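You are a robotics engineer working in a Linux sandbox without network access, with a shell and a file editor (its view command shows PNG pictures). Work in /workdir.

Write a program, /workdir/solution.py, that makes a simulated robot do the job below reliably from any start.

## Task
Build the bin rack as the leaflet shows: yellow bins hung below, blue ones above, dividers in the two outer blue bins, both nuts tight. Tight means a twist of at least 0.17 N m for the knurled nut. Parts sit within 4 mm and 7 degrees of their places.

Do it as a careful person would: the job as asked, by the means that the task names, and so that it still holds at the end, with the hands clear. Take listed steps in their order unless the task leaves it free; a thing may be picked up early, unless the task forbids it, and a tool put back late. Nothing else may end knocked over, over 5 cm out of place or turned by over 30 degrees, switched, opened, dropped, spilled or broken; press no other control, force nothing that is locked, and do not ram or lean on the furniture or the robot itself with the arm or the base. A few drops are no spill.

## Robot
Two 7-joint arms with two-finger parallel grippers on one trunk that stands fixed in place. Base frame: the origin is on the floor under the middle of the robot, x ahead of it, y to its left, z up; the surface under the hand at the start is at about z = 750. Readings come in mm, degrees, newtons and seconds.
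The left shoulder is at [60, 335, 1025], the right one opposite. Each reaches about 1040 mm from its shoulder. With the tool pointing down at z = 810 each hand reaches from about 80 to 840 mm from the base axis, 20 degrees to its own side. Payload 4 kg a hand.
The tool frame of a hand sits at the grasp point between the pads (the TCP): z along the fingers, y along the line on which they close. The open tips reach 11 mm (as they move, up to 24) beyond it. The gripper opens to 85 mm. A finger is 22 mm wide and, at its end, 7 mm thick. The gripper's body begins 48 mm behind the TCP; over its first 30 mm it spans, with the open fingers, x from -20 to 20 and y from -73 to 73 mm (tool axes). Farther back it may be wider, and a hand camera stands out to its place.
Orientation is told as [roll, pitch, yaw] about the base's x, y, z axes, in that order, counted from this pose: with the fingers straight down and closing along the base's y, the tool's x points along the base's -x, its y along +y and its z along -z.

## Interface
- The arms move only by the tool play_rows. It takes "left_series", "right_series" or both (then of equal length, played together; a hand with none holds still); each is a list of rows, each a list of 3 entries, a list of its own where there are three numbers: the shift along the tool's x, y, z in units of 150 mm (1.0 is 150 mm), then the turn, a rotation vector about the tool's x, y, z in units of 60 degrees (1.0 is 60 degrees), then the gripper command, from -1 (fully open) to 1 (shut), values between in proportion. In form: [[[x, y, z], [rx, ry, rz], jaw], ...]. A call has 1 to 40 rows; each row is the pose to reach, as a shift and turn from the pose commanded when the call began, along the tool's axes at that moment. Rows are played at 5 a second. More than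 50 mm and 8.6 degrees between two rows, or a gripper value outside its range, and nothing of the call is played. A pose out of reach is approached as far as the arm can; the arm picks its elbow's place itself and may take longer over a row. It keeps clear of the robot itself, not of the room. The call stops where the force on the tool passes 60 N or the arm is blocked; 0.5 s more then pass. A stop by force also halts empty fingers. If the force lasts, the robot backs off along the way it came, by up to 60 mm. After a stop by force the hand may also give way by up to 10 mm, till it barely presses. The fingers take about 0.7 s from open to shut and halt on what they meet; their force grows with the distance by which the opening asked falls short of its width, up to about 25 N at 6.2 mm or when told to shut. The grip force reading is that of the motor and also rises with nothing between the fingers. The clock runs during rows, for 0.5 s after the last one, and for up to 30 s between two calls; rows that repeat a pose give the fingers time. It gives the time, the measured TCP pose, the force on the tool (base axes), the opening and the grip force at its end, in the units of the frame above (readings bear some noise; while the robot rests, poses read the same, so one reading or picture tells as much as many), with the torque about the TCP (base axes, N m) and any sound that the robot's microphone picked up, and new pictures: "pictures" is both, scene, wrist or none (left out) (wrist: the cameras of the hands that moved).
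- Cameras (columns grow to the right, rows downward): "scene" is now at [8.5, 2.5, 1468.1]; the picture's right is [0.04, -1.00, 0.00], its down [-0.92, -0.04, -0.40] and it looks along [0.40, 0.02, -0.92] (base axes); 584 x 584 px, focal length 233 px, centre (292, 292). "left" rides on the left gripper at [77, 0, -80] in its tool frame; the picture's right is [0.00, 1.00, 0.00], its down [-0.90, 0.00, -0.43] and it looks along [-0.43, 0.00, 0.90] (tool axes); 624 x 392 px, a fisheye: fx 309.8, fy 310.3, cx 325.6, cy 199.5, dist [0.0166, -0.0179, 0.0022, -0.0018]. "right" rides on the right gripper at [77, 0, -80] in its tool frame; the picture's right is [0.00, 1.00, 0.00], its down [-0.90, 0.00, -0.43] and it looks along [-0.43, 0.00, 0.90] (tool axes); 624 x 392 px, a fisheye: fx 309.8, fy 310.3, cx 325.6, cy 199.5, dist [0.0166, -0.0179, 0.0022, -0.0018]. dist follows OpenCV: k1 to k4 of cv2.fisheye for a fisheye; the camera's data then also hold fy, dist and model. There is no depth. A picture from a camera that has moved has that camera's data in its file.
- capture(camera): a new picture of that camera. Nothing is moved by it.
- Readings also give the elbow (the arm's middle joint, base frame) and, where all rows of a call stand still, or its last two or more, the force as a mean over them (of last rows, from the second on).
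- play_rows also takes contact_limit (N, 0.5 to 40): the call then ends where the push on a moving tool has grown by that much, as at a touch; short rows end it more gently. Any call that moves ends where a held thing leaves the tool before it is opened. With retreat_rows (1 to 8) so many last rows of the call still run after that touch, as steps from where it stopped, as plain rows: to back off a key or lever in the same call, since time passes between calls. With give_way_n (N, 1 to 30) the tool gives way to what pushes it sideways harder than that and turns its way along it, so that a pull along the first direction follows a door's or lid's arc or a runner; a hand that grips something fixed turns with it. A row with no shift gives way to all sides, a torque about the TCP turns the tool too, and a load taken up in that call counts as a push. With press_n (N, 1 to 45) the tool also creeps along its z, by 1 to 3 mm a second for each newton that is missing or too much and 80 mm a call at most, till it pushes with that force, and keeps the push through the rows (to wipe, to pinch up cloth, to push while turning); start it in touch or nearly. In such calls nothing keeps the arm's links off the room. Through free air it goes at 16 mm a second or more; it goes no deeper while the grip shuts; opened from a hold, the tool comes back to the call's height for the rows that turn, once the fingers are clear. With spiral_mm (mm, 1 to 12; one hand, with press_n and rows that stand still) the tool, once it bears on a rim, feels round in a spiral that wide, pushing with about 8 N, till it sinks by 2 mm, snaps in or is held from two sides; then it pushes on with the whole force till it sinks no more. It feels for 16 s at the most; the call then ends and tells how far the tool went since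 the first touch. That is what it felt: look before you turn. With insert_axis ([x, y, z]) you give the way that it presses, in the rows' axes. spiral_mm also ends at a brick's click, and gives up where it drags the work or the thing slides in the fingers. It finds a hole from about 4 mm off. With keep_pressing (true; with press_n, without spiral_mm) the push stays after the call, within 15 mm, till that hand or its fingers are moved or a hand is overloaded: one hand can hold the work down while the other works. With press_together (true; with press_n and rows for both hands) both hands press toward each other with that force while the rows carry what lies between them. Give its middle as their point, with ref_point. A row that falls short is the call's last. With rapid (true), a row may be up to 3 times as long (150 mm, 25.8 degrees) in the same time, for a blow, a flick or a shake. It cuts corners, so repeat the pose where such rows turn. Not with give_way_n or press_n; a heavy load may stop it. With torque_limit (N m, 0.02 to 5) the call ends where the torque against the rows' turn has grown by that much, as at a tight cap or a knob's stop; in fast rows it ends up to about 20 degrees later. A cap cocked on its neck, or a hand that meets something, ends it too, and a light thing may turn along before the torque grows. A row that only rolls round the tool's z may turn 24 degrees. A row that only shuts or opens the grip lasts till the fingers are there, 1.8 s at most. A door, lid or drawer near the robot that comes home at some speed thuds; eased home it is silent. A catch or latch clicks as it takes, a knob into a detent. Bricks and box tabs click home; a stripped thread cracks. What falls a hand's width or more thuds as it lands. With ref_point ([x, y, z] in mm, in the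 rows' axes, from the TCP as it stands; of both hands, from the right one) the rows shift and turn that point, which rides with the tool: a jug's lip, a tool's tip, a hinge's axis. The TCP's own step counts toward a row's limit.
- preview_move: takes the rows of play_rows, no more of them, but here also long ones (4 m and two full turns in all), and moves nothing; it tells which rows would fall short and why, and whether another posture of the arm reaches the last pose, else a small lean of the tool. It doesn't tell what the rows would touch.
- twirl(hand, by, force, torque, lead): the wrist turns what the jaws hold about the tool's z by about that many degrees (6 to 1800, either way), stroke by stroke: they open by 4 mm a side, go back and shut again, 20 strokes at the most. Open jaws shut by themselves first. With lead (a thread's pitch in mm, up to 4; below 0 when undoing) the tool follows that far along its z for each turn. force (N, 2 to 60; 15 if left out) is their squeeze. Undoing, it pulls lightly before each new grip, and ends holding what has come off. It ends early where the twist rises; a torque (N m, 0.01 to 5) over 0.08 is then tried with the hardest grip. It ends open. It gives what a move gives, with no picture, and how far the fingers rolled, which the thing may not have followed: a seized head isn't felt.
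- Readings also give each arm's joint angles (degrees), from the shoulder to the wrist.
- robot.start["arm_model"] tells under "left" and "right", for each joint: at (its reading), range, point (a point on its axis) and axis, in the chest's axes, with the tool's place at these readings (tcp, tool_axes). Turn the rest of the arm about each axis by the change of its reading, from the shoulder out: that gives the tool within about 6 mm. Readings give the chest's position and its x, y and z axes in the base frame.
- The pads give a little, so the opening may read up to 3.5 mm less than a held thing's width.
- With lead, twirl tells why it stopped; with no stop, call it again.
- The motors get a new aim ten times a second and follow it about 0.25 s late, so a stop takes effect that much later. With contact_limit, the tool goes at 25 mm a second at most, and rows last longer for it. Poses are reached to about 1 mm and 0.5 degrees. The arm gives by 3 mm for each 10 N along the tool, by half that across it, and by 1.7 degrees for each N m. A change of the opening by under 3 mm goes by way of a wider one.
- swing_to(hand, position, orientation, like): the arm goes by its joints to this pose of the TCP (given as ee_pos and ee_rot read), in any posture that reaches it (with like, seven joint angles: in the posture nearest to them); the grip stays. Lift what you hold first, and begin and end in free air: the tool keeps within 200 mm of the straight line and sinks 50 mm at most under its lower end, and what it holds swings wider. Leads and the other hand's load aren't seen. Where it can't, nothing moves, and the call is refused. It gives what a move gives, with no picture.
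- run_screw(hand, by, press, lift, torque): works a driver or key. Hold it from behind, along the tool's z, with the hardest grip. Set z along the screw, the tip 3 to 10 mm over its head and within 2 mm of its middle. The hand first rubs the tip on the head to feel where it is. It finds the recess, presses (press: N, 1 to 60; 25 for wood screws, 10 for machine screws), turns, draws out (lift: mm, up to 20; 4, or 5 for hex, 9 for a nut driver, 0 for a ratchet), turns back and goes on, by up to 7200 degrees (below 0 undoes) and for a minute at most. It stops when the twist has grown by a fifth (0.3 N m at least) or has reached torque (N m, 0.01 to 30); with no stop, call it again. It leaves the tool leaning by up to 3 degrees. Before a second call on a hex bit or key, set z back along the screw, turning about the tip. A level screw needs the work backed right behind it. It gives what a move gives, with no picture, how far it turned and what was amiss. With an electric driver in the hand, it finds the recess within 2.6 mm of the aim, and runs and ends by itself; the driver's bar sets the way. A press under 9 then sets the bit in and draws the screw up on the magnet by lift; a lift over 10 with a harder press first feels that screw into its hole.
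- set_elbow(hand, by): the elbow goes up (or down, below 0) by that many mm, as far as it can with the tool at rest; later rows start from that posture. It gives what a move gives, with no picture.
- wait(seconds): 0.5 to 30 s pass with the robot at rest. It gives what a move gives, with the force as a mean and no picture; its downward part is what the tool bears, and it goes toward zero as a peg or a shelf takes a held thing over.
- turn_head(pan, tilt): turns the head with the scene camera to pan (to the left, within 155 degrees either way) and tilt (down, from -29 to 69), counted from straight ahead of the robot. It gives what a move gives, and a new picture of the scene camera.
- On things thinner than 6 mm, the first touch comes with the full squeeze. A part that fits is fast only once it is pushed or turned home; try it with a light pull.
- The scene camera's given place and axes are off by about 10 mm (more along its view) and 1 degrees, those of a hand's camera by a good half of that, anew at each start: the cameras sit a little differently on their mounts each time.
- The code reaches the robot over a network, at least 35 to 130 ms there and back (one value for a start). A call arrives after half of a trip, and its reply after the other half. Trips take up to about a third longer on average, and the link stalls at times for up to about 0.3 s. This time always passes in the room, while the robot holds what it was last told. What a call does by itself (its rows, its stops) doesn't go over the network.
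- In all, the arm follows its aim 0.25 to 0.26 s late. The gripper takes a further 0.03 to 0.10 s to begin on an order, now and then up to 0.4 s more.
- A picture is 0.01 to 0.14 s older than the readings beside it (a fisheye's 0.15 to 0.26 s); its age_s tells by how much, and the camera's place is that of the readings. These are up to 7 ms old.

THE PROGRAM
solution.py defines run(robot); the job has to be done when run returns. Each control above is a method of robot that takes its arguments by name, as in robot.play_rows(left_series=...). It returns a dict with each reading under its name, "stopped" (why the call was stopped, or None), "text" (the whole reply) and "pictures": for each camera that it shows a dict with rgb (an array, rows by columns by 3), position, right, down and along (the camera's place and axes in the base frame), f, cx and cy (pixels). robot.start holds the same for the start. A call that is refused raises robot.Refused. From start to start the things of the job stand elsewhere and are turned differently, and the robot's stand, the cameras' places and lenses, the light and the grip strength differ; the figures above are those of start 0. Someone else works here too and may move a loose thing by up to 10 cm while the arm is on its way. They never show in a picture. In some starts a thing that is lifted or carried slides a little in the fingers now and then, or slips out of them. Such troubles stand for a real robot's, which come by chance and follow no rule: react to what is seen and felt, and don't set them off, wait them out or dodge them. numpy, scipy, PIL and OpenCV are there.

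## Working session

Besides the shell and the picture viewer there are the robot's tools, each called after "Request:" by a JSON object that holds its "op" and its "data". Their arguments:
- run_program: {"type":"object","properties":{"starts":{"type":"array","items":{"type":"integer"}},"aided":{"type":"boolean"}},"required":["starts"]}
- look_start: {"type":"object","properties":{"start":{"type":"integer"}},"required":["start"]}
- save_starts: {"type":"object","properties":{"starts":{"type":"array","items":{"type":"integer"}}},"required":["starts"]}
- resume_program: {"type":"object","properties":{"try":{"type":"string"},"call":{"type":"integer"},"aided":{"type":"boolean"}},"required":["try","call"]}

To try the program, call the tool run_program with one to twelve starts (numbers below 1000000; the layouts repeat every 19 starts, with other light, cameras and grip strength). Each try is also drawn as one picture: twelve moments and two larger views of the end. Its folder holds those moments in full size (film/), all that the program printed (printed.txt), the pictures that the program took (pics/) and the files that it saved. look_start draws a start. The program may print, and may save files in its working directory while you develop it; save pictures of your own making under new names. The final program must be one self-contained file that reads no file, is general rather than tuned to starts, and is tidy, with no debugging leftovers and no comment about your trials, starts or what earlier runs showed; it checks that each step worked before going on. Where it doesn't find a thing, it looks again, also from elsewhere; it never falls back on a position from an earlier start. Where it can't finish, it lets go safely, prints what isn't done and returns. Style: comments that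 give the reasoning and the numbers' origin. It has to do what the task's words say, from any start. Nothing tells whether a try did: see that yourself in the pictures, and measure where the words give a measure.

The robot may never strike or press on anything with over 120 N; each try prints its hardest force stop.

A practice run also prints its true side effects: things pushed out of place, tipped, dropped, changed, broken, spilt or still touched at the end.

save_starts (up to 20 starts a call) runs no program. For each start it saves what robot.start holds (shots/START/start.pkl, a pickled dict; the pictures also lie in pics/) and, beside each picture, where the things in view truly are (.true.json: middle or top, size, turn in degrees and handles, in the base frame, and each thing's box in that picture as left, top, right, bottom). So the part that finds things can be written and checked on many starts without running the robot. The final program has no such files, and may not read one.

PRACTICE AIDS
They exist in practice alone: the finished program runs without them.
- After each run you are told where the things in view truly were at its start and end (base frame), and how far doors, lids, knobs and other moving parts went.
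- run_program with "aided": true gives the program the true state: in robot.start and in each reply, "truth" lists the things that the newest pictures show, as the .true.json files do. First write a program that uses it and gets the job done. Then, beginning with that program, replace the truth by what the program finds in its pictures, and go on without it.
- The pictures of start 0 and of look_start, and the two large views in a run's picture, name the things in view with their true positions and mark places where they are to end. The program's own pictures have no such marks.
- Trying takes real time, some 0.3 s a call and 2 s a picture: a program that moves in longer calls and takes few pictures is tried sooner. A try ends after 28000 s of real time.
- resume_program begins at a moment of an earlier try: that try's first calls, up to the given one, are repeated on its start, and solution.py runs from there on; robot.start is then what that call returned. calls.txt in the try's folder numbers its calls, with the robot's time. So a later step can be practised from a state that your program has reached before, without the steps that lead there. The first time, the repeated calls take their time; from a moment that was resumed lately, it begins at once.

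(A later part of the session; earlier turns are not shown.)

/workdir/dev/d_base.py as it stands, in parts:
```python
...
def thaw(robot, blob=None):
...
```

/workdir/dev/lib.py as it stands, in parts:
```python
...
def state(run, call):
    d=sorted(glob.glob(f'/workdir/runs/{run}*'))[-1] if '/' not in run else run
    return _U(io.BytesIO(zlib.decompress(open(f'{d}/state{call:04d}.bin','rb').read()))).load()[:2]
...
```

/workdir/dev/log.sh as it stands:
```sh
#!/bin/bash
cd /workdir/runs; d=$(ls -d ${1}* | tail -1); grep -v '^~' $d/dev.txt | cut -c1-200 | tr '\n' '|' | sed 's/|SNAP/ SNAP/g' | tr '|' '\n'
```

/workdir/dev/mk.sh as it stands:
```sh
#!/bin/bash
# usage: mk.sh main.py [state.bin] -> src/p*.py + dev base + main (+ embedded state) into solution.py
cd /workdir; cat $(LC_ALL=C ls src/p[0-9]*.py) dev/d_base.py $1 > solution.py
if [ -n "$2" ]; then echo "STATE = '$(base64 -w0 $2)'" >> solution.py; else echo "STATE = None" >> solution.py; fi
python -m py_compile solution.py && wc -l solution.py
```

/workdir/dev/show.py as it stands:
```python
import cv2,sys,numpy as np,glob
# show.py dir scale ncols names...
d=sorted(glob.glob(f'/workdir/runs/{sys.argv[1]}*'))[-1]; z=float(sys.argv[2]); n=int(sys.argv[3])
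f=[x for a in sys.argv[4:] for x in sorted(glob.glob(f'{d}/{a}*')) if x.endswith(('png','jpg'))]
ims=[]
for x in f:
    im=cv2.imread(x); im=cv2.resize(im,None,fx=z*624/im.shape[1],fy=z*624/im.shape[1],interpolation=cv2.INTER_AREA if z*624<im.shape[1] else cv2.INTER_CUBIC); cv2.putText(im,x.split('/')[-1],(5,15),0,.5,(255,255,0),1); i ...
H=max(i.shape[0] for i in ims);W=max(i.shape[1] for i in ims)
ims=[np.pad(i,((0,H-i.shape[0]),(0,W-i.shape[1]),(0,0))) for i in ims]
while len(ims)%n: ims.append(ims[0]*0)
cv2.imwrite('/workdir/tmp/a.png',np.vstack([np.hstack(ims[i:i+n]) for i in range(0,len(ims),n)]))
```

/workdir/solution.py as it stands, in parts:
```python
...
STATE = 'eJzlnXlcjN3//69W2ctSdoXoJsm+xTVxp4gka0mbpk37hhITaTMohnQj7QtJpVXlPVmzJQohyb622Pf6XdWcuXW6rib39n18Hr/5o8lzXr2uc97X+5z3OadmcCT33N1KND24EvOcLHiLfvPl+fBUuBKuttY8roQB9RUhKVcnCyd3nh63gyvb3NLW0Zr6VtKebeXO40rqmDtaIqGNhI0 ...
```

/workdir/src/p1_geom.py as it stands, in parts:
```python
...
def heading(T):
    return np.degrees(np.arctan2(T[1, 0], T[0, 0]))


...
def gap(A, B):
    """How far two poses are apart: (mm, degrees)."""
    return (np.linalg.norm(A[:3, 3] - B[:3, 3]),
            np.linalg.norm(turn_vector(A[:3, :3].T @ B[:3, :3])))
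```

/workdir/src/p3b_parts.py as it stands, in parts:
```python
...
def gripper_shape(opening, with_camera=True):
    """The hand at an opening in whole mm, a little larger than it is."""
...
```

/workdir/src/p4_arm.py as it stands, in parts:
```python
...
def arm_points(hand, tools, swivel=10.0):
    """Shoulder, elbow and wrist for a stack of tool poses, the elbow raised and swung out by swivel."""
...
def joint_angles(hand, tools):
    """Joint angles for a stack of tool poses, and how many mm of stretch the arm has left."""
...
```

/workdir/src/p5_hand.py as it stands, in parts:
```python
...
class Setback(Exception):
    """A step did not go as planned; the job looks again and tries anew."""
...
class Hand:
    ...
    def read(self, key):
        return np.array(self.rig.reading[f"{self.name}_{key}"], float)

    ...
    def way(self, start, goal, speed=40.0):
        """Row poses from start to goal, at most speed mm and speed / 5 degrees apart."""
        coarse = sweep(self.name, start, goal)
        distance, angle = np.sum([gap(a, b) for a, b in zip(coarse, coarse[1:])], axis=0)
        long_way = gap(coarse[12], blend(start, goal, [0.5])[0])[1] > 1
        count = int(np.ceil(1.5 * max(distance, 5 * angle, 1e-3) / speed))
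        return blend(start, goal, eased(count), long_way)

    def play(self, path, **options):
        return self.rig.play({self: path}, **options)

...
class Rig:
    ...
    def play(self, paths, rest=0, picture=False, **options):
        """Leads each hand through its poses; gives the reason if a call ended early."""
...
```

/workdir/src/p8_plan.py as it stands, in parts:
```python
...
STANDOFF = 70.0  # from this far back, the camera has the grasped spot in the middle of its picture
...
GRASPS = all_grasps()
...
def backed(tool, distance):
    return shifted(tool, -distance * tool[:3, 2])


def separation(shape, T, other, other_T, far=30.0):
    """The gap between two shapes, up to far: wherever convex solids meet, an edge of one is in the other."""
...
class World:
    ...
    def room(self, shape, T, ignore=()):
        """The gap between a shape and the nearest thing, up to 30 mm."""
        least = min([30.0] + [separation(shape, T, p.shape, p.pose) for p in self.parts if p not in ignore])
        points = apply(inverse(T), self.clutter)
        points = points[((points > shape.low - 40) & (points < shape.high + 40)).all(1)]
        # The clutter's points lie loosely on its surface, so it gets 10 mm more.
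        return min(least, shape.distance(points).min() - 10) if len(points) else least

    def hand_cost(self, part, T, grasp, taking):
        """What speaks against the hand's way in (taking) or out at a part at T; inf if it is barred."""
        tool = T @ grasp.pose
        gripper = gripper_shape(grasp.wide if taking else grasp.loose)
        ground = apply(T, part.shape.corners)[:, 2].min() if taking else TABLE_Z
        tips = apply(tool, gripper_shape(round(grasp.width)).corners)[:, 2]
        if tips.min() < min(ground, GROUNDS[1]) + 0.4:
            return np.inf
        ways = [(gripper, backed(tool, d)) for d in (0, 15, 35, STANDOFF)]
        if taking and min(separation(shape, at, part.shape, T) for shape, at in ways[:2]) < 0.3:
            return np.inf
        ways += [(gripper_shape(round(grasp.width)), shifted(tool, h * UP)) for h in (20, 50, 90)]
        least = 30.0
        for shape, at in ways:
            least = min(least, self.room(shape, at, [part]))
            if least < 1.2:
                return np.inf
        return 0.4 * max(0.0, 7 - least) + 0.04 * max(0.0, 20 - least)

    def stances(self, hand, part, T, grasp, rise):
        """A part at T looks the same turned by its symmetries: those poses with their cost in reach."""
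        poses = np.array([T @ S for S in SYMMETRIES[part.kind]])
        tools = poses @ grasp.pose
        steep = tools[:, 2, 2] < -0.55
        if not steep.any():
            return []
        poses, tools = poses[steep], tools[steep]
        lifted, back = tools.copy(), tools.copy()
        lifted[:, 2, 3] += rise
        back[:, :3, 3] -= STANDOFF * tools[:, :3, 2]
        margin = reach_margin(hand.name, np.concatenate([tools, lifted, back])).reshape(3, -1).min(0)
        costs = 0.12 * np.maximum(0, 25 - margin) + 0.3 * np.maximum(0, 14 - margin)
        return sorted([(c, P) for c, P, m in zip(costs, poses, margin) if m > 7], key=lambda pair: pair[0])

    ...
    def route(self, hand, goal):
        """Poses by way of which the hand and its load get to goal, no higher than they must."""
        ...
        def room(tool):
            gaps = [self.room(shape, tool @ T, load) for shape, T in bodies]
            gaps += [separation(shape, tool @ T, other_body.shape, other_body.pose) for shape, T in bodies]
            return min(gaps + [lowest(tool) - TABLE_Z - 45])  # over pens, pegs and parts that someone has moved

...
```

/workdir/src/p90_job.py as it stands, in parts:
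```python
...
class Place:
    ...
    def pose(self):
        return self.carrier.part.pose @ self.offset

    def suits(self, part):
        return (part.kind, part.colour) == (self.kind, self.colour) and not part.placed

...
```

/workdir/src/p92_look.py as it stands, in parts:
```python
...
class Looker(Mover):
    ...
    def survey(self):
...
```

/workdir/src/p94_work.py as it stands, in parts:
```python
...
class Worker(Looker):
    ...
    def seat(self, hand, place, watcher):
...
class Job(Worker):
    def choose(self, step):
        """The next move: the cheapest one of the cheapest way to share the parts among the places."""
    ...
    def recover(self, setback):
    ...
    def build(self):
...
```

Request:
{"op": "resume_program", "data": {"try": "024_start0", "call": 386}}

```text
start 0: the program crashed; ended at 964 s after 10 calls; force stops 0; side effects: rack blue0 is still touched; picture: runs/025_start0/film.png
truly, at the start (base frame, mm): rack foot middle [511.0, -21.0, 830.0], turned -98.0 degrees; bin rail middle [449.0, -329.0, 779.0], turned 2.0 degrees; small bin middle [376.0, 461.0, 770.0], turned 141.0 degrees; small bin middle [458.0, 290.0, 778.0], turned -90.0 degrees; small bin middle [458.0, 214.0, 778.0], turned -90.0 degrees; small bin middle [570.0, 290.0, 778.0], turned -90.0 degrees; spacer sleeve middle [329.0, -27.0, 768.0], turned 36.0 degrees; bin divider middle [553.0, 214.0, 782.0], turned -90.0 degrees; bin rail middle [451.0, -377.0, 779.0], turned 2.0 degrees; small bin middle [346.0, 290.0, 778.0], turned -90.0 degrees; small bin middle [346.0, 214.0, 778.0], turned -90.0 degrees; small bin middle [458.0, 366.0, 778.0], turned -90.0 degrees; small bin middle [570.0, 366.0, 778.0], turned -90.0 degrees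; spacer sleeve middle [330.0, -192.0, 768.0], turned -146.0 degrees; bin divider middle [598.0, 214.0, 782.0], turned -90.0 degrees; header sign middle [452.0, -425.0, 784.0], turned 2.0 degrees
truly, at the end (base frame, mm): rack foot middle [512.0, -21.0, 830.0], turned -98.0 degrees; bin rail middle [552.0, -25.0, 791.0], turned -98.0 degrees; small bin middle [495.0, -120.0, 778.0], turned -98.0 degrees; small bin middle [520.0, 12.0, 788.0], turned -98.0 degrees; small bin middle [511.0, -55.0, 788.0], turned -98.0 degrees; small bin middle [529.0, 80.0, 788.0], turned -98.0 degrees; spacer sleeve middle [531.0, -174.0, 824.0], turned -61.0 degrees; bin divider middle [553.0, 214.0, 782.0], turned -90.0 degrees; bin rail middle [551.0, -26.0, 863.0], turned -98.0 degrees; small bin middle [346.0, 291.0, 778.0], turned -90.0 degrees; small bin middle [347.0, 213.0, 778.0], turned -90.0 degrees; small bin middle [511.0, -56.0, 860.0], turned -98.0 degrees; small bin middle [520.0, 12.0, 860.0], turned -98.0 degrees; spacer sleeve middle [571.0, 123.0, 824.0], turned 69.0 degrees; bin divider middle [598.0, 214.0, 782.0], turned -90.0 degrees; header sign middle [452.0, -425.0, 784.0], turned 2.0 degrees
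Traceback (most recent call last):
  File "solution.py", line 2013, in run
    job.build()
    ~~~~~~~~~^^
  File "solution.py", line 1923, in build
    self.fill(step)
    ~~~~~~~~~^^^^^^
  File "solution.py", line 1900, in fill
    self.take(hand, part, grasp, at)
    ~~~~~~~~~^^^^^^^^^^^^^^^^^^^^^^^
  File "solution.py", line 1830, in take
    self.follow(hand, hand.way(hand.aim, shifted(hand.aim, 55 * UP), 10), picture=True)
    ~~~~~~~~~~~^^^^^^^^^^^^^^^^^^^^^^^^^^^^^^^^^^^^^^^^^^^^^^^^^^^^^^^^^^^^^^^^^^^^^^^^
  File "solution.py", line 1586, in follow
    stop = hand.play(path, rest=2, picture=picture) if path else "no free way"
                                                       ^^^^
ValueError: The truth value of an array with more than one element is ambiguous. Use a.any() or a.all()
```

```bash
cd /workdir; dev/log.sh 025 | grep -v -E ' (refit|shut) ' | cut -c1-150; tail -3 runs/025*/printed.txt; tail -2 runs/025*/calls.txt
```

```text
SNAP 386
#386 t935 PLAN blue bin right 1.50 [25.6 -22. 37.48] [0. 0. -1.] 2.60
  #391 swing_to {'hand': 'right', 'position': [400.0, -520.0, 1080.0], 'orientation': [0, 0, -40.0], 'like': [-57.17470773987152, 12.373218266288013, 
    stop = hand.play(path, rest=2, picture=picture) if path else "no free way"
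                                                       ^^^^
ValueError: The truth value of an array with more than one element is ambiguous. Use a.any() or a.all()
395 962.2 s play_rows
396 963.6 s play_rows
```

```bash
cd /workdir; python - <<'EOF'
p='src/p90_job.py'; s=open(p).read()
s=s.replace('''        stop = hand.play(path, rest=2, picture=picture) if path else "no free way"
''','''        stop = "no free way" if path is None else hand.play(path, rest=2, picture=picture)
''')
open(p,'w').write(s)
EOF
cat > tmp/t1.py <<'EOF'
import sys; sys.path.insert(0,'dev')
from lib import *
job,x=state('024',386); W=job.world; W.failed=[]
pl=job.steps[4][3]; part=[p for p in W.parts if pl.suits(p)][0]
for h in job.rig.hands:
  for g in GRASPS['bin']:
    if g.width==9.6 and abs(g.pose[2,2])>0.9:
        a=W.stances(h,part,part.pose,g,45); b=W.stances(h,part,pl.pose,g,37)
        print(h.name,g.cost,g.pose[:3,3],g.pose[:3,0],g.wide,[round(c,2) for c,_ in a+b],W.hand_cost(part,part.pose,g,True),W.hand_cost(part,pl.pose,g,False))
EOF
OMP_NUM_THREADS=1 python tmp/t1.py | head -24
```

```text
left 0.44999999999999996 [-1.72 35.9  38.41] [ 0.97 -0.    0.26] 28 [np.float64(1.5), np.float64(0.0)] 0.0 2.1919999999999704
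left 1.15 [-1.72 35.9  38.41] [ 0.97 -0.    0.26] 18 [np.float64(1.5), np.float64(0.0)] 0.0 2.1919999999999704
left 0.95 [-4.05 35.9  47.1 ] [ 0.97 -0.    0.26] 28 [np.float64(1.15), np.float64(0.0)] 0.0 2.19199999999997
left 1.65 [-4.05 35.9  47.1 ] [ 0.97 -0.    0.26] 18 [np.float64(1.15), np.float64(0.0)] 0.0 2.19199999999997
left 0.44999999999999996 [-1.72 35.9  38.41] [-0.97  0.   -0.26] 28 [np.float64(1.5), np.float64(0.0)] 0.0 2.1919999999999704
left 1.15 [-1.72 35.9  38.41] [-0.97  0.   -0.26] 18 [np.float64(1.5), np.float64(0.0)] 0.0 2.1919999999999704
left 0.95 [-4.05 35.9  47.1 ] [-0.97  0.   -0.26] 28 [np.float64(1.15), np.float64(0.0)] 0.0 2.19199999999997
left 1.65 [-4.05 35.9  47.1 ] [-0.97  0.   -0.26] 18 [np.float64(1.15), np.float64(0.0)] 0.0 2.19199999999997
left 0.0 [ 0.   35.9  38.63] [ 1. -0.  0.] 28 [np.float64(1.05), np.float64(0.0)] 0.0 2.19200000000002
left 0.7 [ 0.   35.9  38.63] [ 1. -0.  0.] 18 [np.float64(1.05), np.float64(0.0)] 0.0 2.19200000000002
left 0.5 [ 0.   35.9  47.63] [ 1. -0.  0.] 28 [np.float64(1.0), np.float64(0.0)] 0.0 1.09200000000002
left 1.2 [ 0.   35.9  47.63] [ 1. -0.  0.] 18 [np.float64(1.0), np.float64(0.0)] 0.0 1.09200000000002
left 0.0 [ 0.   35.9  38.63] [-1.  0.  0.] 28 [np.float64(1.05), np.float64(0.0)] 0.0 2.19200000000002
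left 0.7 [ 0.   35.9  38.63] [-1.  0.  0.] 18 [np.float64(1.05), np.float64(0.0)] 0.0 2.19200000000002
left 0.5 [ 0.   35.9  47.63] [-1.  0.  0.] 28 [np.float64(1.0), np.float64(0.0)] 0.0 1.09200000000002
left 1.2 [ 0.   35.9  47.63] [-1.  0.  0.] 18 [np.float64(1.0), np.float64(0.0)] 0.0 1.09200000000002
left 0.44999999999999996 [ 1.72 35.9  38.41] [ 0.97  0.   -0.26] 28 [np.float64(0.64)] 0.0 2.191999999999971
left 1.15 [ 1.72 35.9  38.41] [ 0.97  0.   -0.26] 18 [np.float64(0.64)] 0.0 2.191999999999971
left 0.95 [ 4.05 35.9  47.1 ] [ 0.97  0.   -0.26] 28 [np.float64(0.58)] 0.0 2.19199999999997
left 1.65 [ 4.05 35.9  47.1 ] [ 0.97  0.   -0.26] 18 [np.float64(0.58)] 0.0 2.19199999999997
left 0.44999999999999996 [ 1.72 35.9  38.41] [-0.97  0.    0.26] 28 [np.float64(0.64)] 0.0 2.191999999999971
left 1.15 [ 1.72 35.9  38.41] [-0.97  0.    0.26] 18 [np.float64(0.64)] 0.0 2.191999999999971
left 0.95 [ 4.05 35.9  47.1 ] [-0.97  0.    0.26] 28 [np.float64(0.58)] 0.0 2.19199999999997
left 1.65 [ 4.05 35.9  47.1 ] [-0.97  0.    0.26] 18 [np.float64(0.58)] 0.0 2.19199999999997
```

```bash
cd /workdir; python - <<'EOF'
p='src/p8_plan.py'; s=open(p).read()
old=s[s.index("        least = 30.0\n        for shape, at in ways:"):s.index("    def stances")]
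new='''        # A hung bin is located by its rail, so the fingers may come close to that.
        guides = [p for p in self.parts if p.kind == "rail" and p.placed and part.kind == "bin" and not taking]
        least = 30.0
        for shape, at in ways:
            least = min(least, self.room(shape, at, [part] + guides))
            if min([least] + [separation(shape, at, p.shape, p.pose) for p in guides]) < 1.2:
                return np.inf
        return 0.4 * max(0.0, 7 - least) + 0.04 * max(0.0, 20 - least)

'''
s=s.replace(old,new)
open(p,'w').write(s)
EOF
cat > dev/m2.py <<'EOF'
def run(robot):
    if STATE: job, x = thaw(robot)
    else: job, x = Job(robot), {}; job.survey(); job.nuts = job.steps[-1]
    missing = job.missing
    try:
        if 'hand' in x: job.seat(x['hand'], x['place'], x['watcher'])
        if 'setback' in x: job.recover(Setback(*x['setback']))
        fill = Job.fill
        def f(self, step):
            if step[0].kind == 'nut': raise KeyboardInterrupt
            fill(self, step)
        Job.fill = f
        del missing
        job.build()
    except KeyboardInterrupt: pass
EOF
dev/mk.sh dev/m2.py
```

```text
2025 solution.py
```

Request:
{"op": "run_program", "data": {"starts": [8,9,14]}}

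```text
start 8: the program crashed; ended at 1092 s after 536 calls; force stops 0; side effects: none; picture: runs/026_start8/film.png
truly, at the start (base frame, mm): rack foot middle [600.0, 30.0, 830.0], turned -90.0 degrees; bin rail middle [527.0, -265.0, 779.0], turned -1.0 degrees; small bin middle [510.0, 506.0, 770.0], turned -69.0 degrees; small bin middle [558.0, 340.0, 778.0], turned -90.0 degrees; small bin middle [558.0, 264.0, 778.0], turned -90.0 degrees; small bin middle [670.0, 340.0, 778.0], turned -90.0 degrees; spacer sleeve middle [698.0, 30.0, 768.0], turned 72.0 degrees; bin divider middle [653.0, 264.0, 782.0], turned -90.0 degrees; bin rail middle [562.0, -321.0, 779.0], turned 1.0 degrees; small bin middle [446.0, 340.0, 778.0], turned -90.0 degrees; small bin middle [446.0, 264.0, 778.0], turned -90.0 degrees; small bin middle [558.0, 416.0, 778.0], turned -90.0 degrees; small bin middle [670.0, 416.0, 778.0], turned -90.0 degrees; spacer sleeve middle [406.0, -23.0, 768.0], turned 127.0 degrees; bin divider middle [698.0, 264.0, 782.0], turned -90.0 degrees; header sign middle [545.0, -455.0, 780.0], turned -139.0 degrees
truly, at the end (base frame, mm): rack foot middle [600.0, 30.0, 830.0], turned -90.0 degrees; bin rail middle [640.0, 30.0, 791.0], turned -90.0 degrees; small bin middle [604.0, -72.0, 787.0], turned -90.0 degrees; small bin middle [604.0, -4.0, 787.0], turned -90.0 degrees; small bin middle [604.0, 132.0, 787.0], turned -90.0 degrees; small bin middle [604.0, 64.0, 787.0], turned -90.0 degrees; spacer sleeve middle [640.0, -120.0, 824.0], turned 163.0 degrees; bin divider middle [653.0, 264.0, 782.0], turned -90.0 degrees; bin rail middle [562.0, -321.0, 779.0], turned 1.0 degrees; small bin middle [446.0, 340.0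, 778.0], turned -90.0 degrees; small bin middle [446.0, 264.0, 778.0], turned -90.0 degrees; small bin middle [558.0, 416.0, 778.0], turned -90.0 degrees; small bin middle [670.0, 416.0, 778.0], turned -90.0 degrees; spacer sleeve middle [640.0, 180.0, 824.0], turned -144.0 degrees; bin divider middle [698.0, 264.0, 782.0], turned -90.0 degrees; header sign middle [545.0, -455.0, 780.0], turned -139.0 degrees
Setback: the sleeve does not sit in its place.
Setback: the sleeve does not sit in its place.
Setback: no sleeve is in sight.
Setback: no sleeve is in sight.
Traceback (most recent call last):
  File "solution.py", line 2023, in run
    job.build()
    ~~~~~~~~~^^
  File "solution.py", line 1925, in build
    self.fill(step)
    ~~~~~~~~~^^^^^^
  File "solution.py", line 2020, in f
    fill(self, step)
    ~~~~^^^^^^^^^^^^
  File "solution.py", line 1896, in fill
    place, part, plans = self.choose(step)
                         ~~~~~~~~~~~^^^^^^
  File "solution.py", line 1889, in choose
    raise Setback(f"no {places[0].kind} is in sight")
<run_path>.Setback: no sleeve is in sight

start 9: the program crashed; ended at 909 s after 389 calls; force stops 0; side effects: none; picture: runs/026_start9/film.png
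truly, at the start (base frame, mm): rack foot middle [511.0, 39.0, 830.0], turned -87.0 degrees; bin rail middle [594.0, -252.0, 779.0], turned -177.0 degrees; small bin middle [351.0, 431.0, 778.0], turned -91.0 degrees; small bin middle [461.0, 353.0, 778.0], turned -91.0 degrees; small bin middle [460.0, 277.0, 778.0], turned -91.0 degrees; small bin middle [573.0, 351.0, 778.0], turned -91.0 degrees; spacer sleeve middle [326.0, -219.0, 776.0], turned 116.0 degrees; bin divider middle [555.0, 276.0, 782.0], turned -91.0 degrees; bin rail middle [458.0, -293.0, 779.0], turned 0.0 degrees; small bin middle [350.0, 355.0, 778.0], turned -91.0 degrees; small bin middle [348.0, 279.0, 778.0], turned -91.0 degrees; small bin middle [463.0, 429.0, 778.0], turned -91.0 degrees; small bin middle [575.0, 427.0, 778.0], turned -91.0 degrees; spacer sleeve middle [363.0, -22.0, 768.0], turned -134.0 degrees; bin divider middle [600.0, 275.0, 782.0], turned -91.0 degrees; header sign middle [423.0, -384.0, 780.0], turned 14.0 degrees
truly, at the end (base frame, mm): rack foot middle [511.0, 39.0, 830.0], turned -87.0 degrees; bin rail middle [551.0, 41.0, 791.0], turned 93.0 degrees; small bin middle [520.0, -63.0, 787.0], turned -87.0 degrees; small bin middle [513.0, 73.0, 787.0], turned -87.0 degrees; small bin middle [509.0, 141.0, 787.0], turned -87.0 degrees; small bin middle [517.0, 5.0, 787.0], turned -87.0 degrees; spacer sleeve middle [558.0, -109.0, 825.0], turned -5.0 degrees; bin divider middle [555.0, 276.0, 782.0], turned -91.0 degrees; bin rail middle [458.0, -293.0, 779.0], turned 0.0 degrees; small bin middle [350.0, 355.0, 778.0], turned -91.0 degrees; small bin middle [348.0, 279.0, 778.0], turned -91.0 degrees; small bin middle [463.0, 429.0, 778.0], turned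 -91.0 degrees; small bin middle [575.0, 427.0, 778.0], turned -91.0 degrees; spacer sleeve middle [543.0, 191.0, 824.0], turned 81.0 degrees; bin divider middle [600.0, 275.0, 782.0], turned -91.0 degrees; header sign middle [423.0, -384.0, 780.0], turned 14.0 degrees
Setback: the grip on the yellow bin reads 0.3 mm.
Setback: the sleeve does not sit in its place.
Setback: the sleeve does not sit in its place.
Setback: no sleeve is in sight.
Traceback (most recent call last):
  File "solution.py", line 2023, in run
    job.build()
    ~~~~~~~~~^^
  File "solution.py", line 1925, in build
    self.fill(step)
    ~~~~~~~~~^^^^^^
  File "solution.py", line 2020, in f
    fill(self, step)
    ~~~~^^^^^^^^^^^^
  File "solution.py", line 1896, in fill
    place, part, plans = self.choose(step)
                         ~~~~~~~~~~~^^^^^^
  File "solution.py", line 1889, in choose
    raise Setback(f"no {places[0].kind} is in sight")
<run_path>.Setback: no sleeve is in sight

start 14: the program crashed; ended at 463 s after 196 calls; force stops 0; side effects: black marker was pushed out of place; rack base is still touched; picture: runs/026_start14/film.png
truly, at the start (base frame, mm): rack foot middle [542.0, 24.0, 830.0], turned -85.0 degrees; bin rail middle [417.0, -81.0, 776.0], turned -88.0 degrees; small bin middle [423.0, 508.0, 770.0], turned 88.0 degrees; small bin middle [518.0, 338.0, 778.0], turned -91.0 degrees; small bin middle [517.0, 262.0, 778.0], turned -91.0 degrees; small bin middle [630.0, 337.0, 778.0], turned -91.0 degrees; spacer sleeve middle [422.0, 113.0, 768.0], turned 109.0 degrees; bin divider middle [612.0, 261.0, 782.0], turned -91.0 degrees; bin rail middle [549.0, -452.0, 771.0], turned 19.0 degrees; small bin middle [359.0, 344.0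, 778.0], turned 93.0 degrees; small bin middle [405.0, 264.0, 778.0], turned -91.0 degrees; small bin middle [519.0, 414.0, 778.0], turned -91.0 degrees; small bin middle [631.0, 413.0, 778.0], turned -91.0 degrees; spacer sleeve middle [365.0, 80.0, 768.0], turned -121.0 degrees; bin divider middle [657.0, 260.0, 782.0], turned -91.0 degrees; header sign middle [508.0, -341.0, 784.0], turned 0.0 degrees
truly, at the end (base frame, mm): rack foot middle [615.0, 147.0, 830.0], turned -52.0 degrees; bin rail middle [645.0, 173.0, 791.0], turned 128.0 degrees; small bin middle [502.0, 254.0, 778.0], turned -49.0 degrees; small bin middle [637.0, 125.0, 787.0], turned -52.0 degrees; small bin middle [511.0, 352.0, 778.0], turned -80.0 degrees; small bin middle [595.0, 179.0, 787.0], turned -52.0 degrees; spacer sleeve middle [422.0, 113.0, 768.0], turned 109.0 degrees; bin divider middle [602.0, 367.0, 782.0], turned -80.0 degrees; bin rail middle [549.0, -452.0, 771.0], turned 19.0 degrees; small bin middle [341.0, 393.0, 778.0], turned 106.0 degrees; small bin middle [403.0, 326.0, 778.0], turned -78.0 degrees; small bin middle [486.0, 498.0, 778.0], turned -79.0 degrees; small bin middle [598.0, 517.0, 778.0], turned -82.0 degrees; spacer sleeve middle [365.0, 80.0, 768.0], turned -121.0 degrees; bin divider middle [647.0, 374.0, 782.0], turned -80.0 degrees; header sign middle [508.0, -341.0, 784.0], turned 0.0 degrees
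Setback: the yellow bin is not where it was.
Setback: the yellow bin slipped out of the fingers.
Setback: the yellow bin is not where it was.
Setback: the yellow bin is not where it was.
Traceback (most recent call last):
  File "solution.py", line 2023, in run
    job.build()
    ~~~~~~~~~^^
  File "solution.py", line 1925, in build
    self.fill(step)
    ~~~~~~~~~^^^^^^
  File "solution.py", line 2020, in f
    fill(self, step)
    ~~~~^^^^^^^^^^^^
  File "solution.py", line 1902, in fill
    self.take(hand, part, grasp, at)
    ~~~~~~~~~^^^^^^^^^^^^^^^^^^^^^^^
  File "solution.py", line 1831, in take
    self.grip(hand, part, grasp, at)
    ~~~~~~~~~^^^^^^^^^^^^^^^^^^^^^^^
  File "solution.py", line 1811, in grip
    raise Setback(f"the {part} is not where it was", part)
<run_path>.Setback: the yellow bin is not where it was
```

```bash
cd /workdir; cat > dev/brief.sh <<'EOF'
#!/bin/bash
# one line per part for each run matching the prefix
for d in /workdir/runs/${1}*; do echo "== $d $(tail -1 $d/calls.txt)"; grep -E 'PLAN|OFF|SETBACK|DETOUR|NO LOOK|found|stopped|short|NUT|HAND' $d/dev.txt | sed -E 's/^~//; s/ t[0-9]+ / /; s/PLAN //' | cut -c1-${2:-110} | awk '/OFF/{sub(/^#[0-9]+ /,""); printf " => %s\n",$0; o=0; next} {if(o)printf "\n"; printf "%s",$0; o=1} END{if(o)printf "\n"}'; tail -2 $d/printed.txt | cut -c1-200; done
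EOF
chmod +x dev/brief.sh; dev/brief.sh 026
```

```text
== /workdir/runs/026_start14 196 462.6 s play_rows
#10 rail left 0.00 [0. 0. 31.5] [0. 0. -1.] 3.20 => OFF 0.67 [-0.16 1.36 -1.16 0.76 0.07 0.04]
#66 yellow bin left 0.16 [0. 35.9 38.63] [0. 0. -1.] 9.60 => OFF 0.55 [0.95 1.15 -0.4 1.41 -0.07 -0.26]
#101 yellow bin left 0.01 [0. 35.9 38.63] [0. 0. -1.] 9.60
#106 SETBACK the yellow bin is not where it was
#119 found yellow bin [605.5 346.4 757.1] d [0. 0. 0. 0. 0. 0.] 0.83 seen 1184 o022
#119 yellow bin left 0.31 [0. 35.9 38.63] [0. 0. -1.] 9.60 => OFF 0.77 [-0.05 1.6 -0.81 3.31 -0.04 -0.09]
#152 yellow bin left 0.78 [1.72 35.9 38.41] [-0.26 0. -0.97] 9.60
  #164 play_rows {'pictures': 'wrist'} | heard: thud / stopped in row 16 (left hand): the held thing left the 
#164 SETBACK the yellow bin slipped out of the fingers
#178 found yellow bin [505.1 141.8 757.4] d [0. 0. 0. 0. 0. 0.] 0.82 seen 1382 o037
#178 yellow bin left 1.14 [-1.72 35.9 38.41] [0.26 0. -0.97] 9.60
#180 SETBACK the yellow bin is not where it was
#193 found yellow bin [499.2 255.1 757.6] d [0. 0. 0. 0. 0. 0.] 0.81 seen 1366 o039
#193 found yellow bin [510.7 351.8 757.4] d [0. 0. 0. 0. 0. 0.] 0.79 seen 1255 o040
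#193 found blue bin [402.6 326. 757.4] d [0. 0. 0. 0. 0. 0.] 0.76 seen 1068 o041
#193 found blue bin [340.8 393.3 757.5] d [0. 0. 0. 0. 0. 0.] 0.75 seen 745 o042
#193 yellow bin left 1.03 [0. 35.9 47.63] [0. 0. -1.] 9.60
#196 SETBACK the yellow bin is not where it was
    raise Setback(f"the {part} is not where it was", part)
<run_path>.Setback: the yellow bin is not where it was
== /workdir/runs/026_start8 536 1091.8 s play_rows
#10 rail right 1.13 [-1.42 0. 31.32] [0.26 0. -0.97] 3.20 => OFF 0.54 [0.51 0.72 -0.92 0.16 0.11 0.28]
#64 yellow bin left 0.00 [0. 35.9 38.63] [0. 0. -1.] 9.60 => OFF 0.68 [-0.5 1.36 0.15 1.76 0.1 -0.03]
#100 yellow bin left 0.00 [0. 35.9 38.63] [0. 0. -1.] 9.60 => OFF 0.79 [0.35 1.29 0.14 3.15 0.05 -0.18]
#136 yellow bin left 0.78 [-1.72 35.9 38.41] [0.26 0. -0.97] 9.60 => OFF 0.68 [-0.58 0.67 0.37 3.13 -0.12 -0.09]
#170 yellow bin left 1.02 [0. 35.9 47.63] [0. 0. -1.] 9.60 => OFF 0.58 [-0.29 1.36 -0.11 2.91 -0.18 -0.37]
#205 sleeve left 2.26 [4.74 0. 32.21] [-0.5 0. -0.87] 19.60 => OFF 0.50 [0.11 0.81 7.1 2.28 0.3 -0.18]
#400 SETBACK the sleeve does not sit in its place
#428 sleeve right 2.87 [4.74 0. 32.21] [-0.5 0. -0.87] 19.60 => OFF 0.44 [-0.35 -1.79 4.76 -0.52 -0.33 -0.07]
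#507 SETBACK the sleeve does not sit in its place
#536 SETBACK no sleeve is in sight
#536 SETBACK no sleeve is in sight
    raise Setback(f"no {places[0].kind} is in sight")
<run_path>.Setback: no sleeve is in sight
== /workdir/runs/026_start9 389 909.4 s play_rows
#10 rail right 0.53 [0. 0. 31.5] [0. 0. -1.] 3.20 => OFF 0.67 [-0.08 0.04 -0.88 0.6 0.24 0.13]
#64 yellow bin left 0.00 [0. 35.9 38.63] [0. 0. -1.] 9.60 => OFF 0.73 [-0.3 0.79 -0.02 0.86 0.22 -0.06]
#104 yellow bin left 0.00 [0. 35.9 38.63] [0. 0. -1.] 9.60 => OFF 0.73 [0.11 0.18 0.47 1.84 -0.19 -0.05]
#140 yellow bin left 1.10 [0. 35.9 47.63] [0. 0. -1.] 9.60
#148 SETBACK the grip on the yellow bin reads 0.3 mm
#163 found yellow bin [498.1 342.6 755.8] d [0. 0. 0. 0. 0. 0.] 0.73 seen 1289 o034
#163 yellow bin left 1.01 [1.72 35.9 38.41] [-0.26 0. -0.97] 9.60 => OFF 0.73 [-0.17 -0.29 0.89 1.9 -0.11 -0.02]
#196 yellow bin left 1.32 [-1.72 35.9 38.41] [0.26 0. -0.97] 9.60 => OFF 0.71 [0.11 0.68 0.39 2.34 -0.36 -0.23]
#231 sleeve right 2.26 [4.74 0. 32.21] [-0.5 0. -0.87] 19.60 => OFF 0.71 [-0. -2.52 3.16 1.18 0.3 -0.2 ]
#280 SETBACK the sleeve does not sit in its place
#310 sleeve left 2.26 [4.74 0. 32.21] [-0.5 0. -0.87] 19.60
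#322 NO LOOKOUT => OFF 0.00 [-0.08 0.61 0.16 0.03 0.07 -0. ]
#362 SETBACK the sleeve does not sit in its place
#389 SETBACK no sleeve is in sight
    raise Setback(f"no {places[0].kind} is in sight")
<run_path>.Setback: no sleeve is in sight
```

```bash
cd /workdir; grep -v '^~' runs/026_start14/dev.txt | sed -n '/^#152/,$p' | cut -c1-170; grep -E '^~#(16[0-9]|17[0-9]|18[0-9]|19[0-9])' runs/026_start14/dev.txt | cut -c1-150 | head; ls runs/026_start14/pics/*.png | sed 's/.*\///;s/.png//' | tail -32 | tr '\n' ' '
```

```text
#152 t349 refit foot [582.1 26.1 748.8] d [0.55 0.77 -1.32 0. 0. 0.11] 0.62 seen 1007 o032
#152 t349 refit yellow bin [550. -10.4 767.7] d [0.2 1.19 -0.52 3.35 -0.14 -0.01] 0.77 seen 458 o033
#152 t349 OFF 0.77 [-0.05 1.6 -0.81 3.31 -0.04 -0.09]
SNAP 152
#152 t349 PLAN yellow bin left 0.78 [1.72 35.9 38.41] [-0.26 0. -0.97] 9.60
#157 t365 refit yellow bin [422.9 508.2 749.7] d [0.07 -0.97 0.92 -0.99 0.31 -0.11] 0.77 seen 212 o034
#158 t368 refit yellow bin [423.2 508.2 749.6] d [-0.03 -0.32 -0.12 -0.32 -0.01 -0.06] 0.73 seen 412 o035
#160 t372 shut 9.40 9.60 e [-0.5 0.4 0. -0.1 -0.1 0.1] F [-0.1 -0.5 -1.3] M [-0.13 -0.02 0.06] w 9.4
#161 t375 grip yellow bin [423. 507.9 804.2] d [-0.6 0. 0.18 0. -0.17 -0. ] 0.71 seen 153 o036
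  #164 play_rows {'pictures': 'wrist'} | heard: thud / stopped in row 16 (left hand): the held thing left the tool; the commanded pose is now the measured one
SNAP 164
#164 t388 SETBACK the yellow bin slipped out of the fingers
#178 t414 check yellow bin [516.59 262.29 757.3 ] 0.81
#178 t414 check sleeve [421.75 111.94 748.73] 0.88
#178 t414 found yellow bin [505.1 141.8 757.4] d [0. 0. 0. 0. 0. 0.] 0.82 seen 1382 o037
SNAP 178
#178 t414 PLAN yellow bin left 1.14 [-1.72 35.9 38.41] [0.26 0. -0.97] 9.60
#180 t422 refit yellow bin [516.9 263. 757.1] d [-0.74 0.4 0.08 0.01 -0.01 0.21] 0.18 seen 230 o038
SNAP 180
#180 t422 SETBACK the yellow bin is not where it was
#193 t452 check blue bin [404.79 264.06 757.56] 0.00
#193 t452 check blue bin [518.74 414.41 756.95] 0.00
#193 t452 check yellow bin [505.11 141.77 757.45] 0.00
#193 t452 found yellow bin [499.2 255.1 757.6] d [0. 0. 0. 0. 0. 0.] 0.81 seen 1366 o039
#193 t452 found yellow bin [510.7 351.8 757.4] d [0. 0. 0. 0. 0. 0.] 0.79 seen 1255 o040
#193 t452 found blue bin [402.6 326. 757.4] d [0. 0. 0. 0. 0. 0.] 0.76 seen 1068 o041
#193 t452 found blue bin [340.8 393.3 757.5] d [0. 0. 0. 0. 0. 0.] 0.75 seen 745 o042
SNAP 193
#193 t452 PLAN yellow bin left 1.03 [0. 35.9 47.63] [0. 0. -1.] 9.60
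#195 t462 refit yellow bin [501.8 254. 757.6] d [2.5 1.26 0. 0.06 -0.31 -0.34] 0.73 seen 247 o043
SNAP 196
#196 t463 SETBACK the yellow bin is not where it was
137_left 139_left 142_left 144_left 146_left 148_left 150_left 153_left 155_left 160_right 162_right 182_left 183_right 189_left 190_left 193_left 197_left 201_left 203_left 205_left 207_left 210_left 212_left 214_left 216_left 220_left 222_left 224_left 226_left 228_left 231_left 232_left 
```

View /workdir/runs/026_start14/film.png

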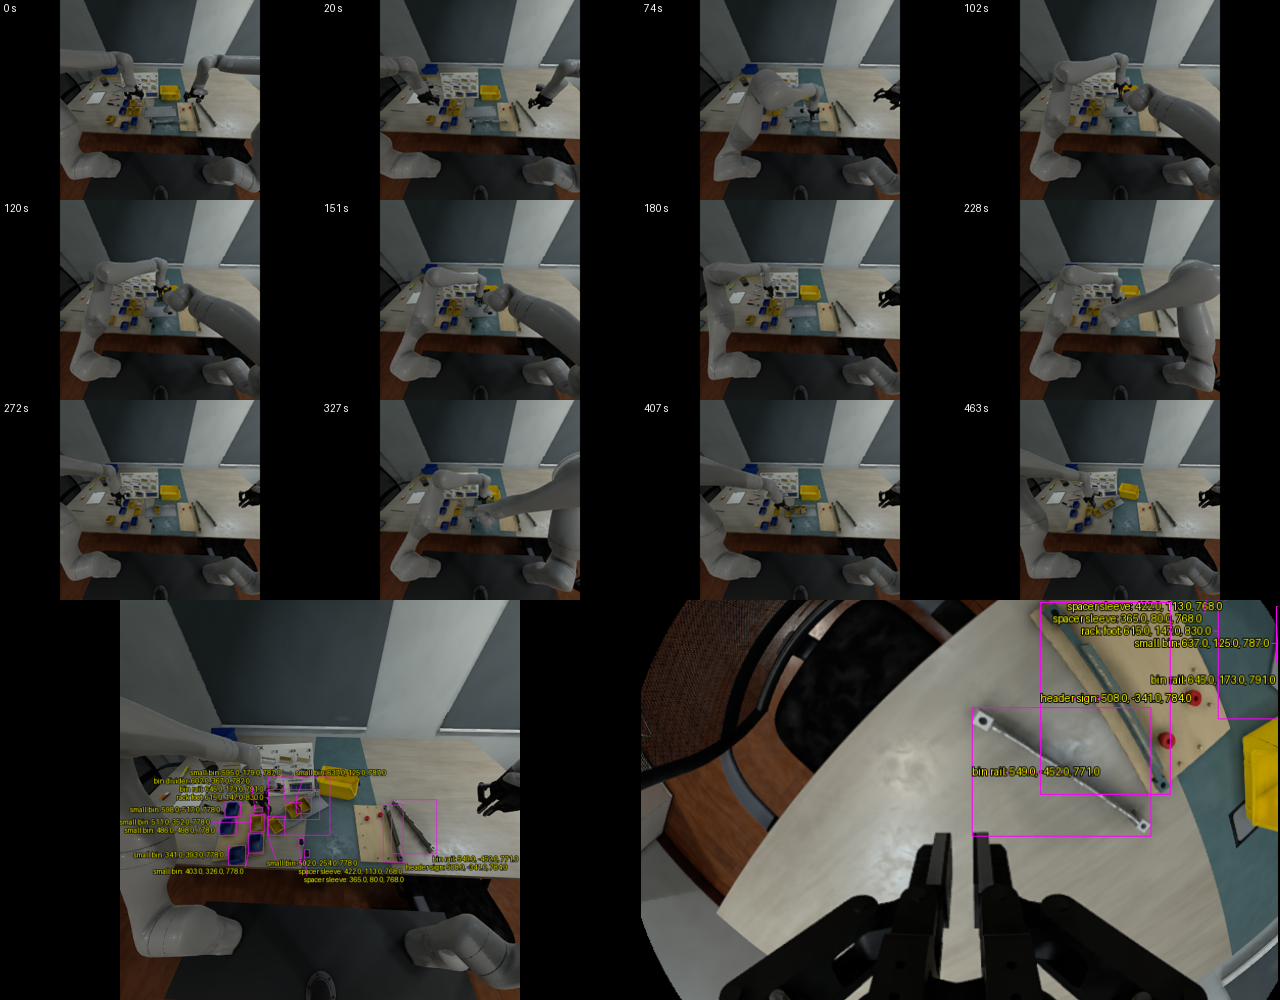

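```bash
cd /workdir; cat > tmp/t1.py <<'EOF'
import sys; sys.path.insert(0,'dev')
from lib import *
job,x=state('026_start14',178); W=job.world
L,R=job.rig.hands
Hand.tool=property(lambda s:s.aim); Hand.opening=property(lambda s:s.order)
Hand.read=lambda s,k: arm_points(s.name,s.aim[None])[1][0]
place,part,plans=job.choose(job.steps[1]); cost,hand,grasp,at,to=plans[0]
hand.order=grasp.wide
goal=backed(at@grasp.pose,STANDOFF)
Hand.opening=property(lambda s:85)
vias=W.route(hand,goal); print(hand.aim,*vias,sep='\n')
legs=[(a,b) for a,b in zip([hand.aim]+vias,vias) if max(gap(a,b))>0.01]
path=[T for a,b in legs for T in hand.way(a,b,42)]
for T in path[::2]: print(T[:3,3],'%.0f'%heading(T),'%.1f %.1f'%(W.room(gripper_shape(85),T),W.room(gripper_shape(28),T)),joint_angles('left',T[None])[0][0].round())
print([(str(p),p.pose[:3,3]) for p in W.parts if p.placed])
EOF
OMP_NUM_THREADS=1 python tmp/t1.py; sed -n '176,182p' runs/026_start14/calls.txt; python dev/show.py 026_start14 0.6 3 pics/212_ pics/214_ pics/216_ pics/220_ pics/222_ pics/210_
```

```text
[[  0.26   0.97   0.   527.81]
 [  0.97  -0.26   0.    93.21]
 [  0.     0.    -1.   920.04]
 [  0.     0.     0.     1.  ]]
[[  0.26   0.97   0.   567.79]
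 [  0.97  -0.26   0.    72.55]
 [  0.     0.    -1.   920.04]
 [  0.     0.     0.     1.  ]]
[[  0.01   1.    -0.   597.47]
 [  0.97  -0.01  -0.26 276.8 ]
 [ -0.26  -0.    -0.97 863.02]
 [  0.     0.     0.     1.  ]]
[[  0.01   1.    -0.   552.73]
 [  0.97  -0.01  -0.26 281.65]
 [ -0.26  -0.    -0.97 863.02]
 [  0.     0.     0.     1.  ]]
[547.8   82.88 920.04] 75 30.0 30.0 [  19.   39.  -15.   75.   10.   67. -110.]
[569.06  81.32 917.59] 76 30.0 30.0 [  19.   41.  -14.   71.   10.   69. -109.]
[577.18 137.17 902.  ] 79 23.0 12.2 [  10.   40.  -15.   78.    6.   62. -104.]
[588.08 212.17 881.06] 85 21.3 15.6 [ -1.  40. -15.  83.  -1.  57. -95.]
[596.19 268.03 865.47] 89 30.0 30.0 [ -9.  42. -15.  83.  -6.  56. -87.]
[575.1  279.22 863.02] 89 30.0 30.0 [-12.  40. -15.  88.  -7.  54. -85.]
[('foot', array([581.27,  26.54, 750.16])), ('yellow bin', array([543.47,  56.27, 768.16])), ('rail', array([581.27,  26.54, 770.16])), ('yellow bin', array([549.99, -10.4 , 767.74]))]
176 410.6 s play_rows
177 410.7 s preview_move
178 413.7 s play_rows
179 418.9 s preview_move
180 422.2 s play_rows
181 422.4 s preview_move
182 426.9 s play_rows
```

View /workdir/tmp/a.png

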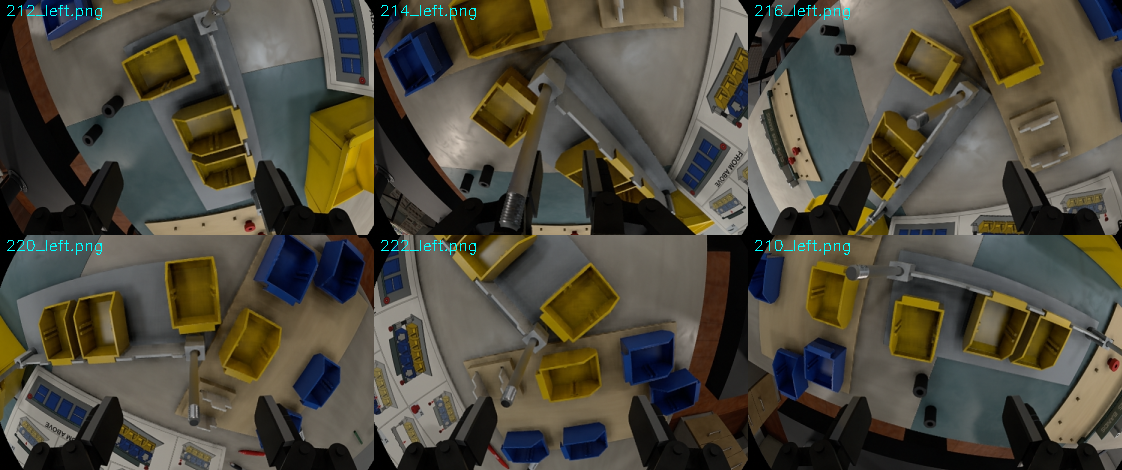

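```bash
cd /workdir; sed -n '/^#205 .*PLAN/,/^#400 .*SETBACK/p' runs/026_start8/dev.txt | grep -E 'grip|weigh|OFF|leg|lookout' | awk '!/leg/ || NR%6==0' | cut -c1-135 | head -70
```

```text
#213 t488 grip sleeve [408. -23.7 802.9] d [0.95 0. 0.49 0. -0.26 0. ] 0.67 seen 36 o056
#215 t496 grip sleeve [640.5 180.7 933.7] d [-1.64 0. 0.57 0. 0.44 0. ] 0.56 seen 38 o057
#217 t502 lookout 4.21 [522.68 150.72 1050.72] [0.66 0.18 -0.73]
#219 t503 grip sleeve [640.4 177.9 933.1] d [2.85 0. -0.54 -0. -4.43 -0. ] 0.82 seen 25 o060
#221 t506 grip sleeve [640.8 178.4 914.6] d [0.57 -0. -0.9 -0. -5.04 -0. ] 0.72 seen 22 o062
#225 t510 weigh [0.17 0.11 0.12 0.01 0.02 0.02] True
~#230 t519 leg 100.74 [0. 0. 0.] None [0.1 0.1 -0.1] [0.01 -0.02 -0. ] [-0.1 -0.1]
~#236 t529 leg 92.15 [0. 0.9 0. ] None [-2.2 -0.2 0.3] [-0. -0.07 -0.03] [0.1 0.1]
#242 t538 leg 89.49 [-0.21 -0.9 0. ] None [-0.1 1.5 3. ] [0.01 -0.13 -0.01] [1.4 1.4]
#247 t545 grip sleeve [640. 178.9 893.6] d [0.5 0. 0.3 -0. -2.27 -0. ] 0.80 seen 17 o064
#248 t548 leg 88.29 [-1.06 0.87 0. ] None [-0.4 -1.9 3.6] [-0.01 -0.24 0. ] [1.7 1.7]
#254 t557 leg 88.29 [0.18 0.94 0. ] None [-3. -4.4 4.3] [0.04 -0.22 -0.01] [1.9 1.9]
#260 t566 leg 88.29 [-2.63 -1.1 0. ] None [1.1 2.3 4.2] [-0. -0.17 0.01] [1.9 1.9]
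#266 t576 leg 88.29 [1.54 0.7 0. ] None [-1.7 -2.1 5.1] [-0. -0.21 -0.01] [2.3 2.3]
#272 t585 leg 88.29 [-2.9 2.73 0. ] None [2. -5.5 5.5] [0.03 -0.17 0.01] [2.5 2.5]
#278 t595 leg 88.29 [-2.96 -2.59 0. ] None [3.3 4.5 1.9] [-0.03 -0.08 -0.01] [0.9 0.9]
#282 t600 grip sleeve [640.1 179.8 896.2] d [-0.42 0. 2.35 0. -0.04 -0. ] 0.95 seen 5 o066
#284 t604 leg 86.79 [-0.24 -1.58 0. ] None [0.3 1.7 5.4] [-0.02 -0.09 -0.01] [2.4 2.4]
#290 t613 leg 86.79 [0.39 -0.18 0. ] None [-0.4 -0.1 4.5] [-0.02 -0.15 -0.02] [2. 2.]
#296 t622 leg 86.79 [-0.96 -3.67 0. ] None [1.8 5.5 4.6] [-0.09 -0.19 -0.03] [2.1 2.1]
#302 t632 leg 86.79 [2.1 -0.23 0. ] None [-3.6 -1.8 7.7] [0. -0.22 0.01] [3.5 3.5]
#308 t641 leg 86.79 [-2.91 0.07 0. ] None [3. 0.7 4.4] [-0.01 -0.12 0.01] [2. 2.]
#313 t649 grip sleeve [639.8 179. 893.2] d [0.28 0. -0.16 -0. -0.92 -0. ] 0.76 seen 17 o068
#314 t651 leg 85.13 [-0.85 -1.75 0. ] None [1.4 3.1 6.4] [-0.07 -0.18 0.01] [2.9 2.9]
#320 t660 leg 85.13 [0.79 -0.16 0. ] None [-2.1 -1.1 7.5] [-0. -0.2 -0.01] [3.4 3.4]
#326 t670 leg 85.13 [-2.02 -2.2 0. ] None [2. 3.2 6.2] [-0.03 -0.11 -0. ] [2.8 2.8]
#332 t679 leg 85.13 [2.15 -0.4 0. ] None [-2.8 -0.8 6.2] [-0.04 -0.18 -0.04] [2.8 2.8]
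#338 t688 leg 85.13 [-2.29 1.63 0. ] None [0.7 -4. 6. ] [0.05 -0.16 0.04] [2.7 2.7]
#344 t698 leg 85.13 [-2.35 -3.69 0. ] None [3.7 6.1 4.1] [-0.03 -0.11 0.01] [1.9 1.9]
#345 t699 grip sleeve [639.8 178.9 893.1] d [0.49 0. 0.04 -0. -0.69 -0. ] 0.71 seen 16 o070
#350 t707 leg 83.67 [0.1 -2.25 0. ] None [1. 3. 7.8] [-0.06 -0.21 0.04] [3.5 3.5]
#356 t716 leg 83.67 [-2.2 -0.85 0. ] None [2.4 -0.5 8.3] [-0.02 -0.14 0.01] [3.8 3.8]
#362 t726 leg 83.67 [1.61 -2.78 0. ] None [-1.1 2.6 7.8] [-0.07 -0.17 -0.01] [3.5 3.5]
#368 t735 leg 83.67 [-0.3 1.63 0. ] None [-0.3 -4.5 7.2] [0.06 -0.24 0.01] [3.3 3.3]
#374 t745 leg 83.67 [-3.42 -2.58 0. ] None [4.5 4.7 4.1] [-0.04 -0.22 0.03] [1.9 1.9]
#376 t747 grip sleeve [640. 178.9 890.3] d [0.22 0. 0.35 -0. -0.31 0. ] 0.75 seen 13 o072
#380 t754 leg 83.00 [-1.05 -1.4 0. ] None [1. 0.5 3.6] [-0.01 -0.23 -0.01] [1.6 1.6]
#386 t764 leg 83.00 [-1.78 0.61 0. ] None [2.4 1.1 2.8] [-0.05 -0.14 -0.01] [1.3 1.3]
#388 t766 grip sleeve [640.1 179.2 888.6] d [0.11 0. 0.3 0. 1.3 0. ] 0.63 seen 16 o074
#392 t774 leg 33.14 [-2.79 -1.26 0. ] None [-0.5 1.2 2.6] [-0.05 -0.1 0.01] [1.2 1.2]
#396 t780 grip sleeve [639.8 178.9 809.4] d [0.2 0. -3.72 0. 1.42 0. ] 0.64 seen 14 o076
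#400 t787 OFF 0.50 [0.11 0.81 7.1 2.28 0.3 -0.18]
```

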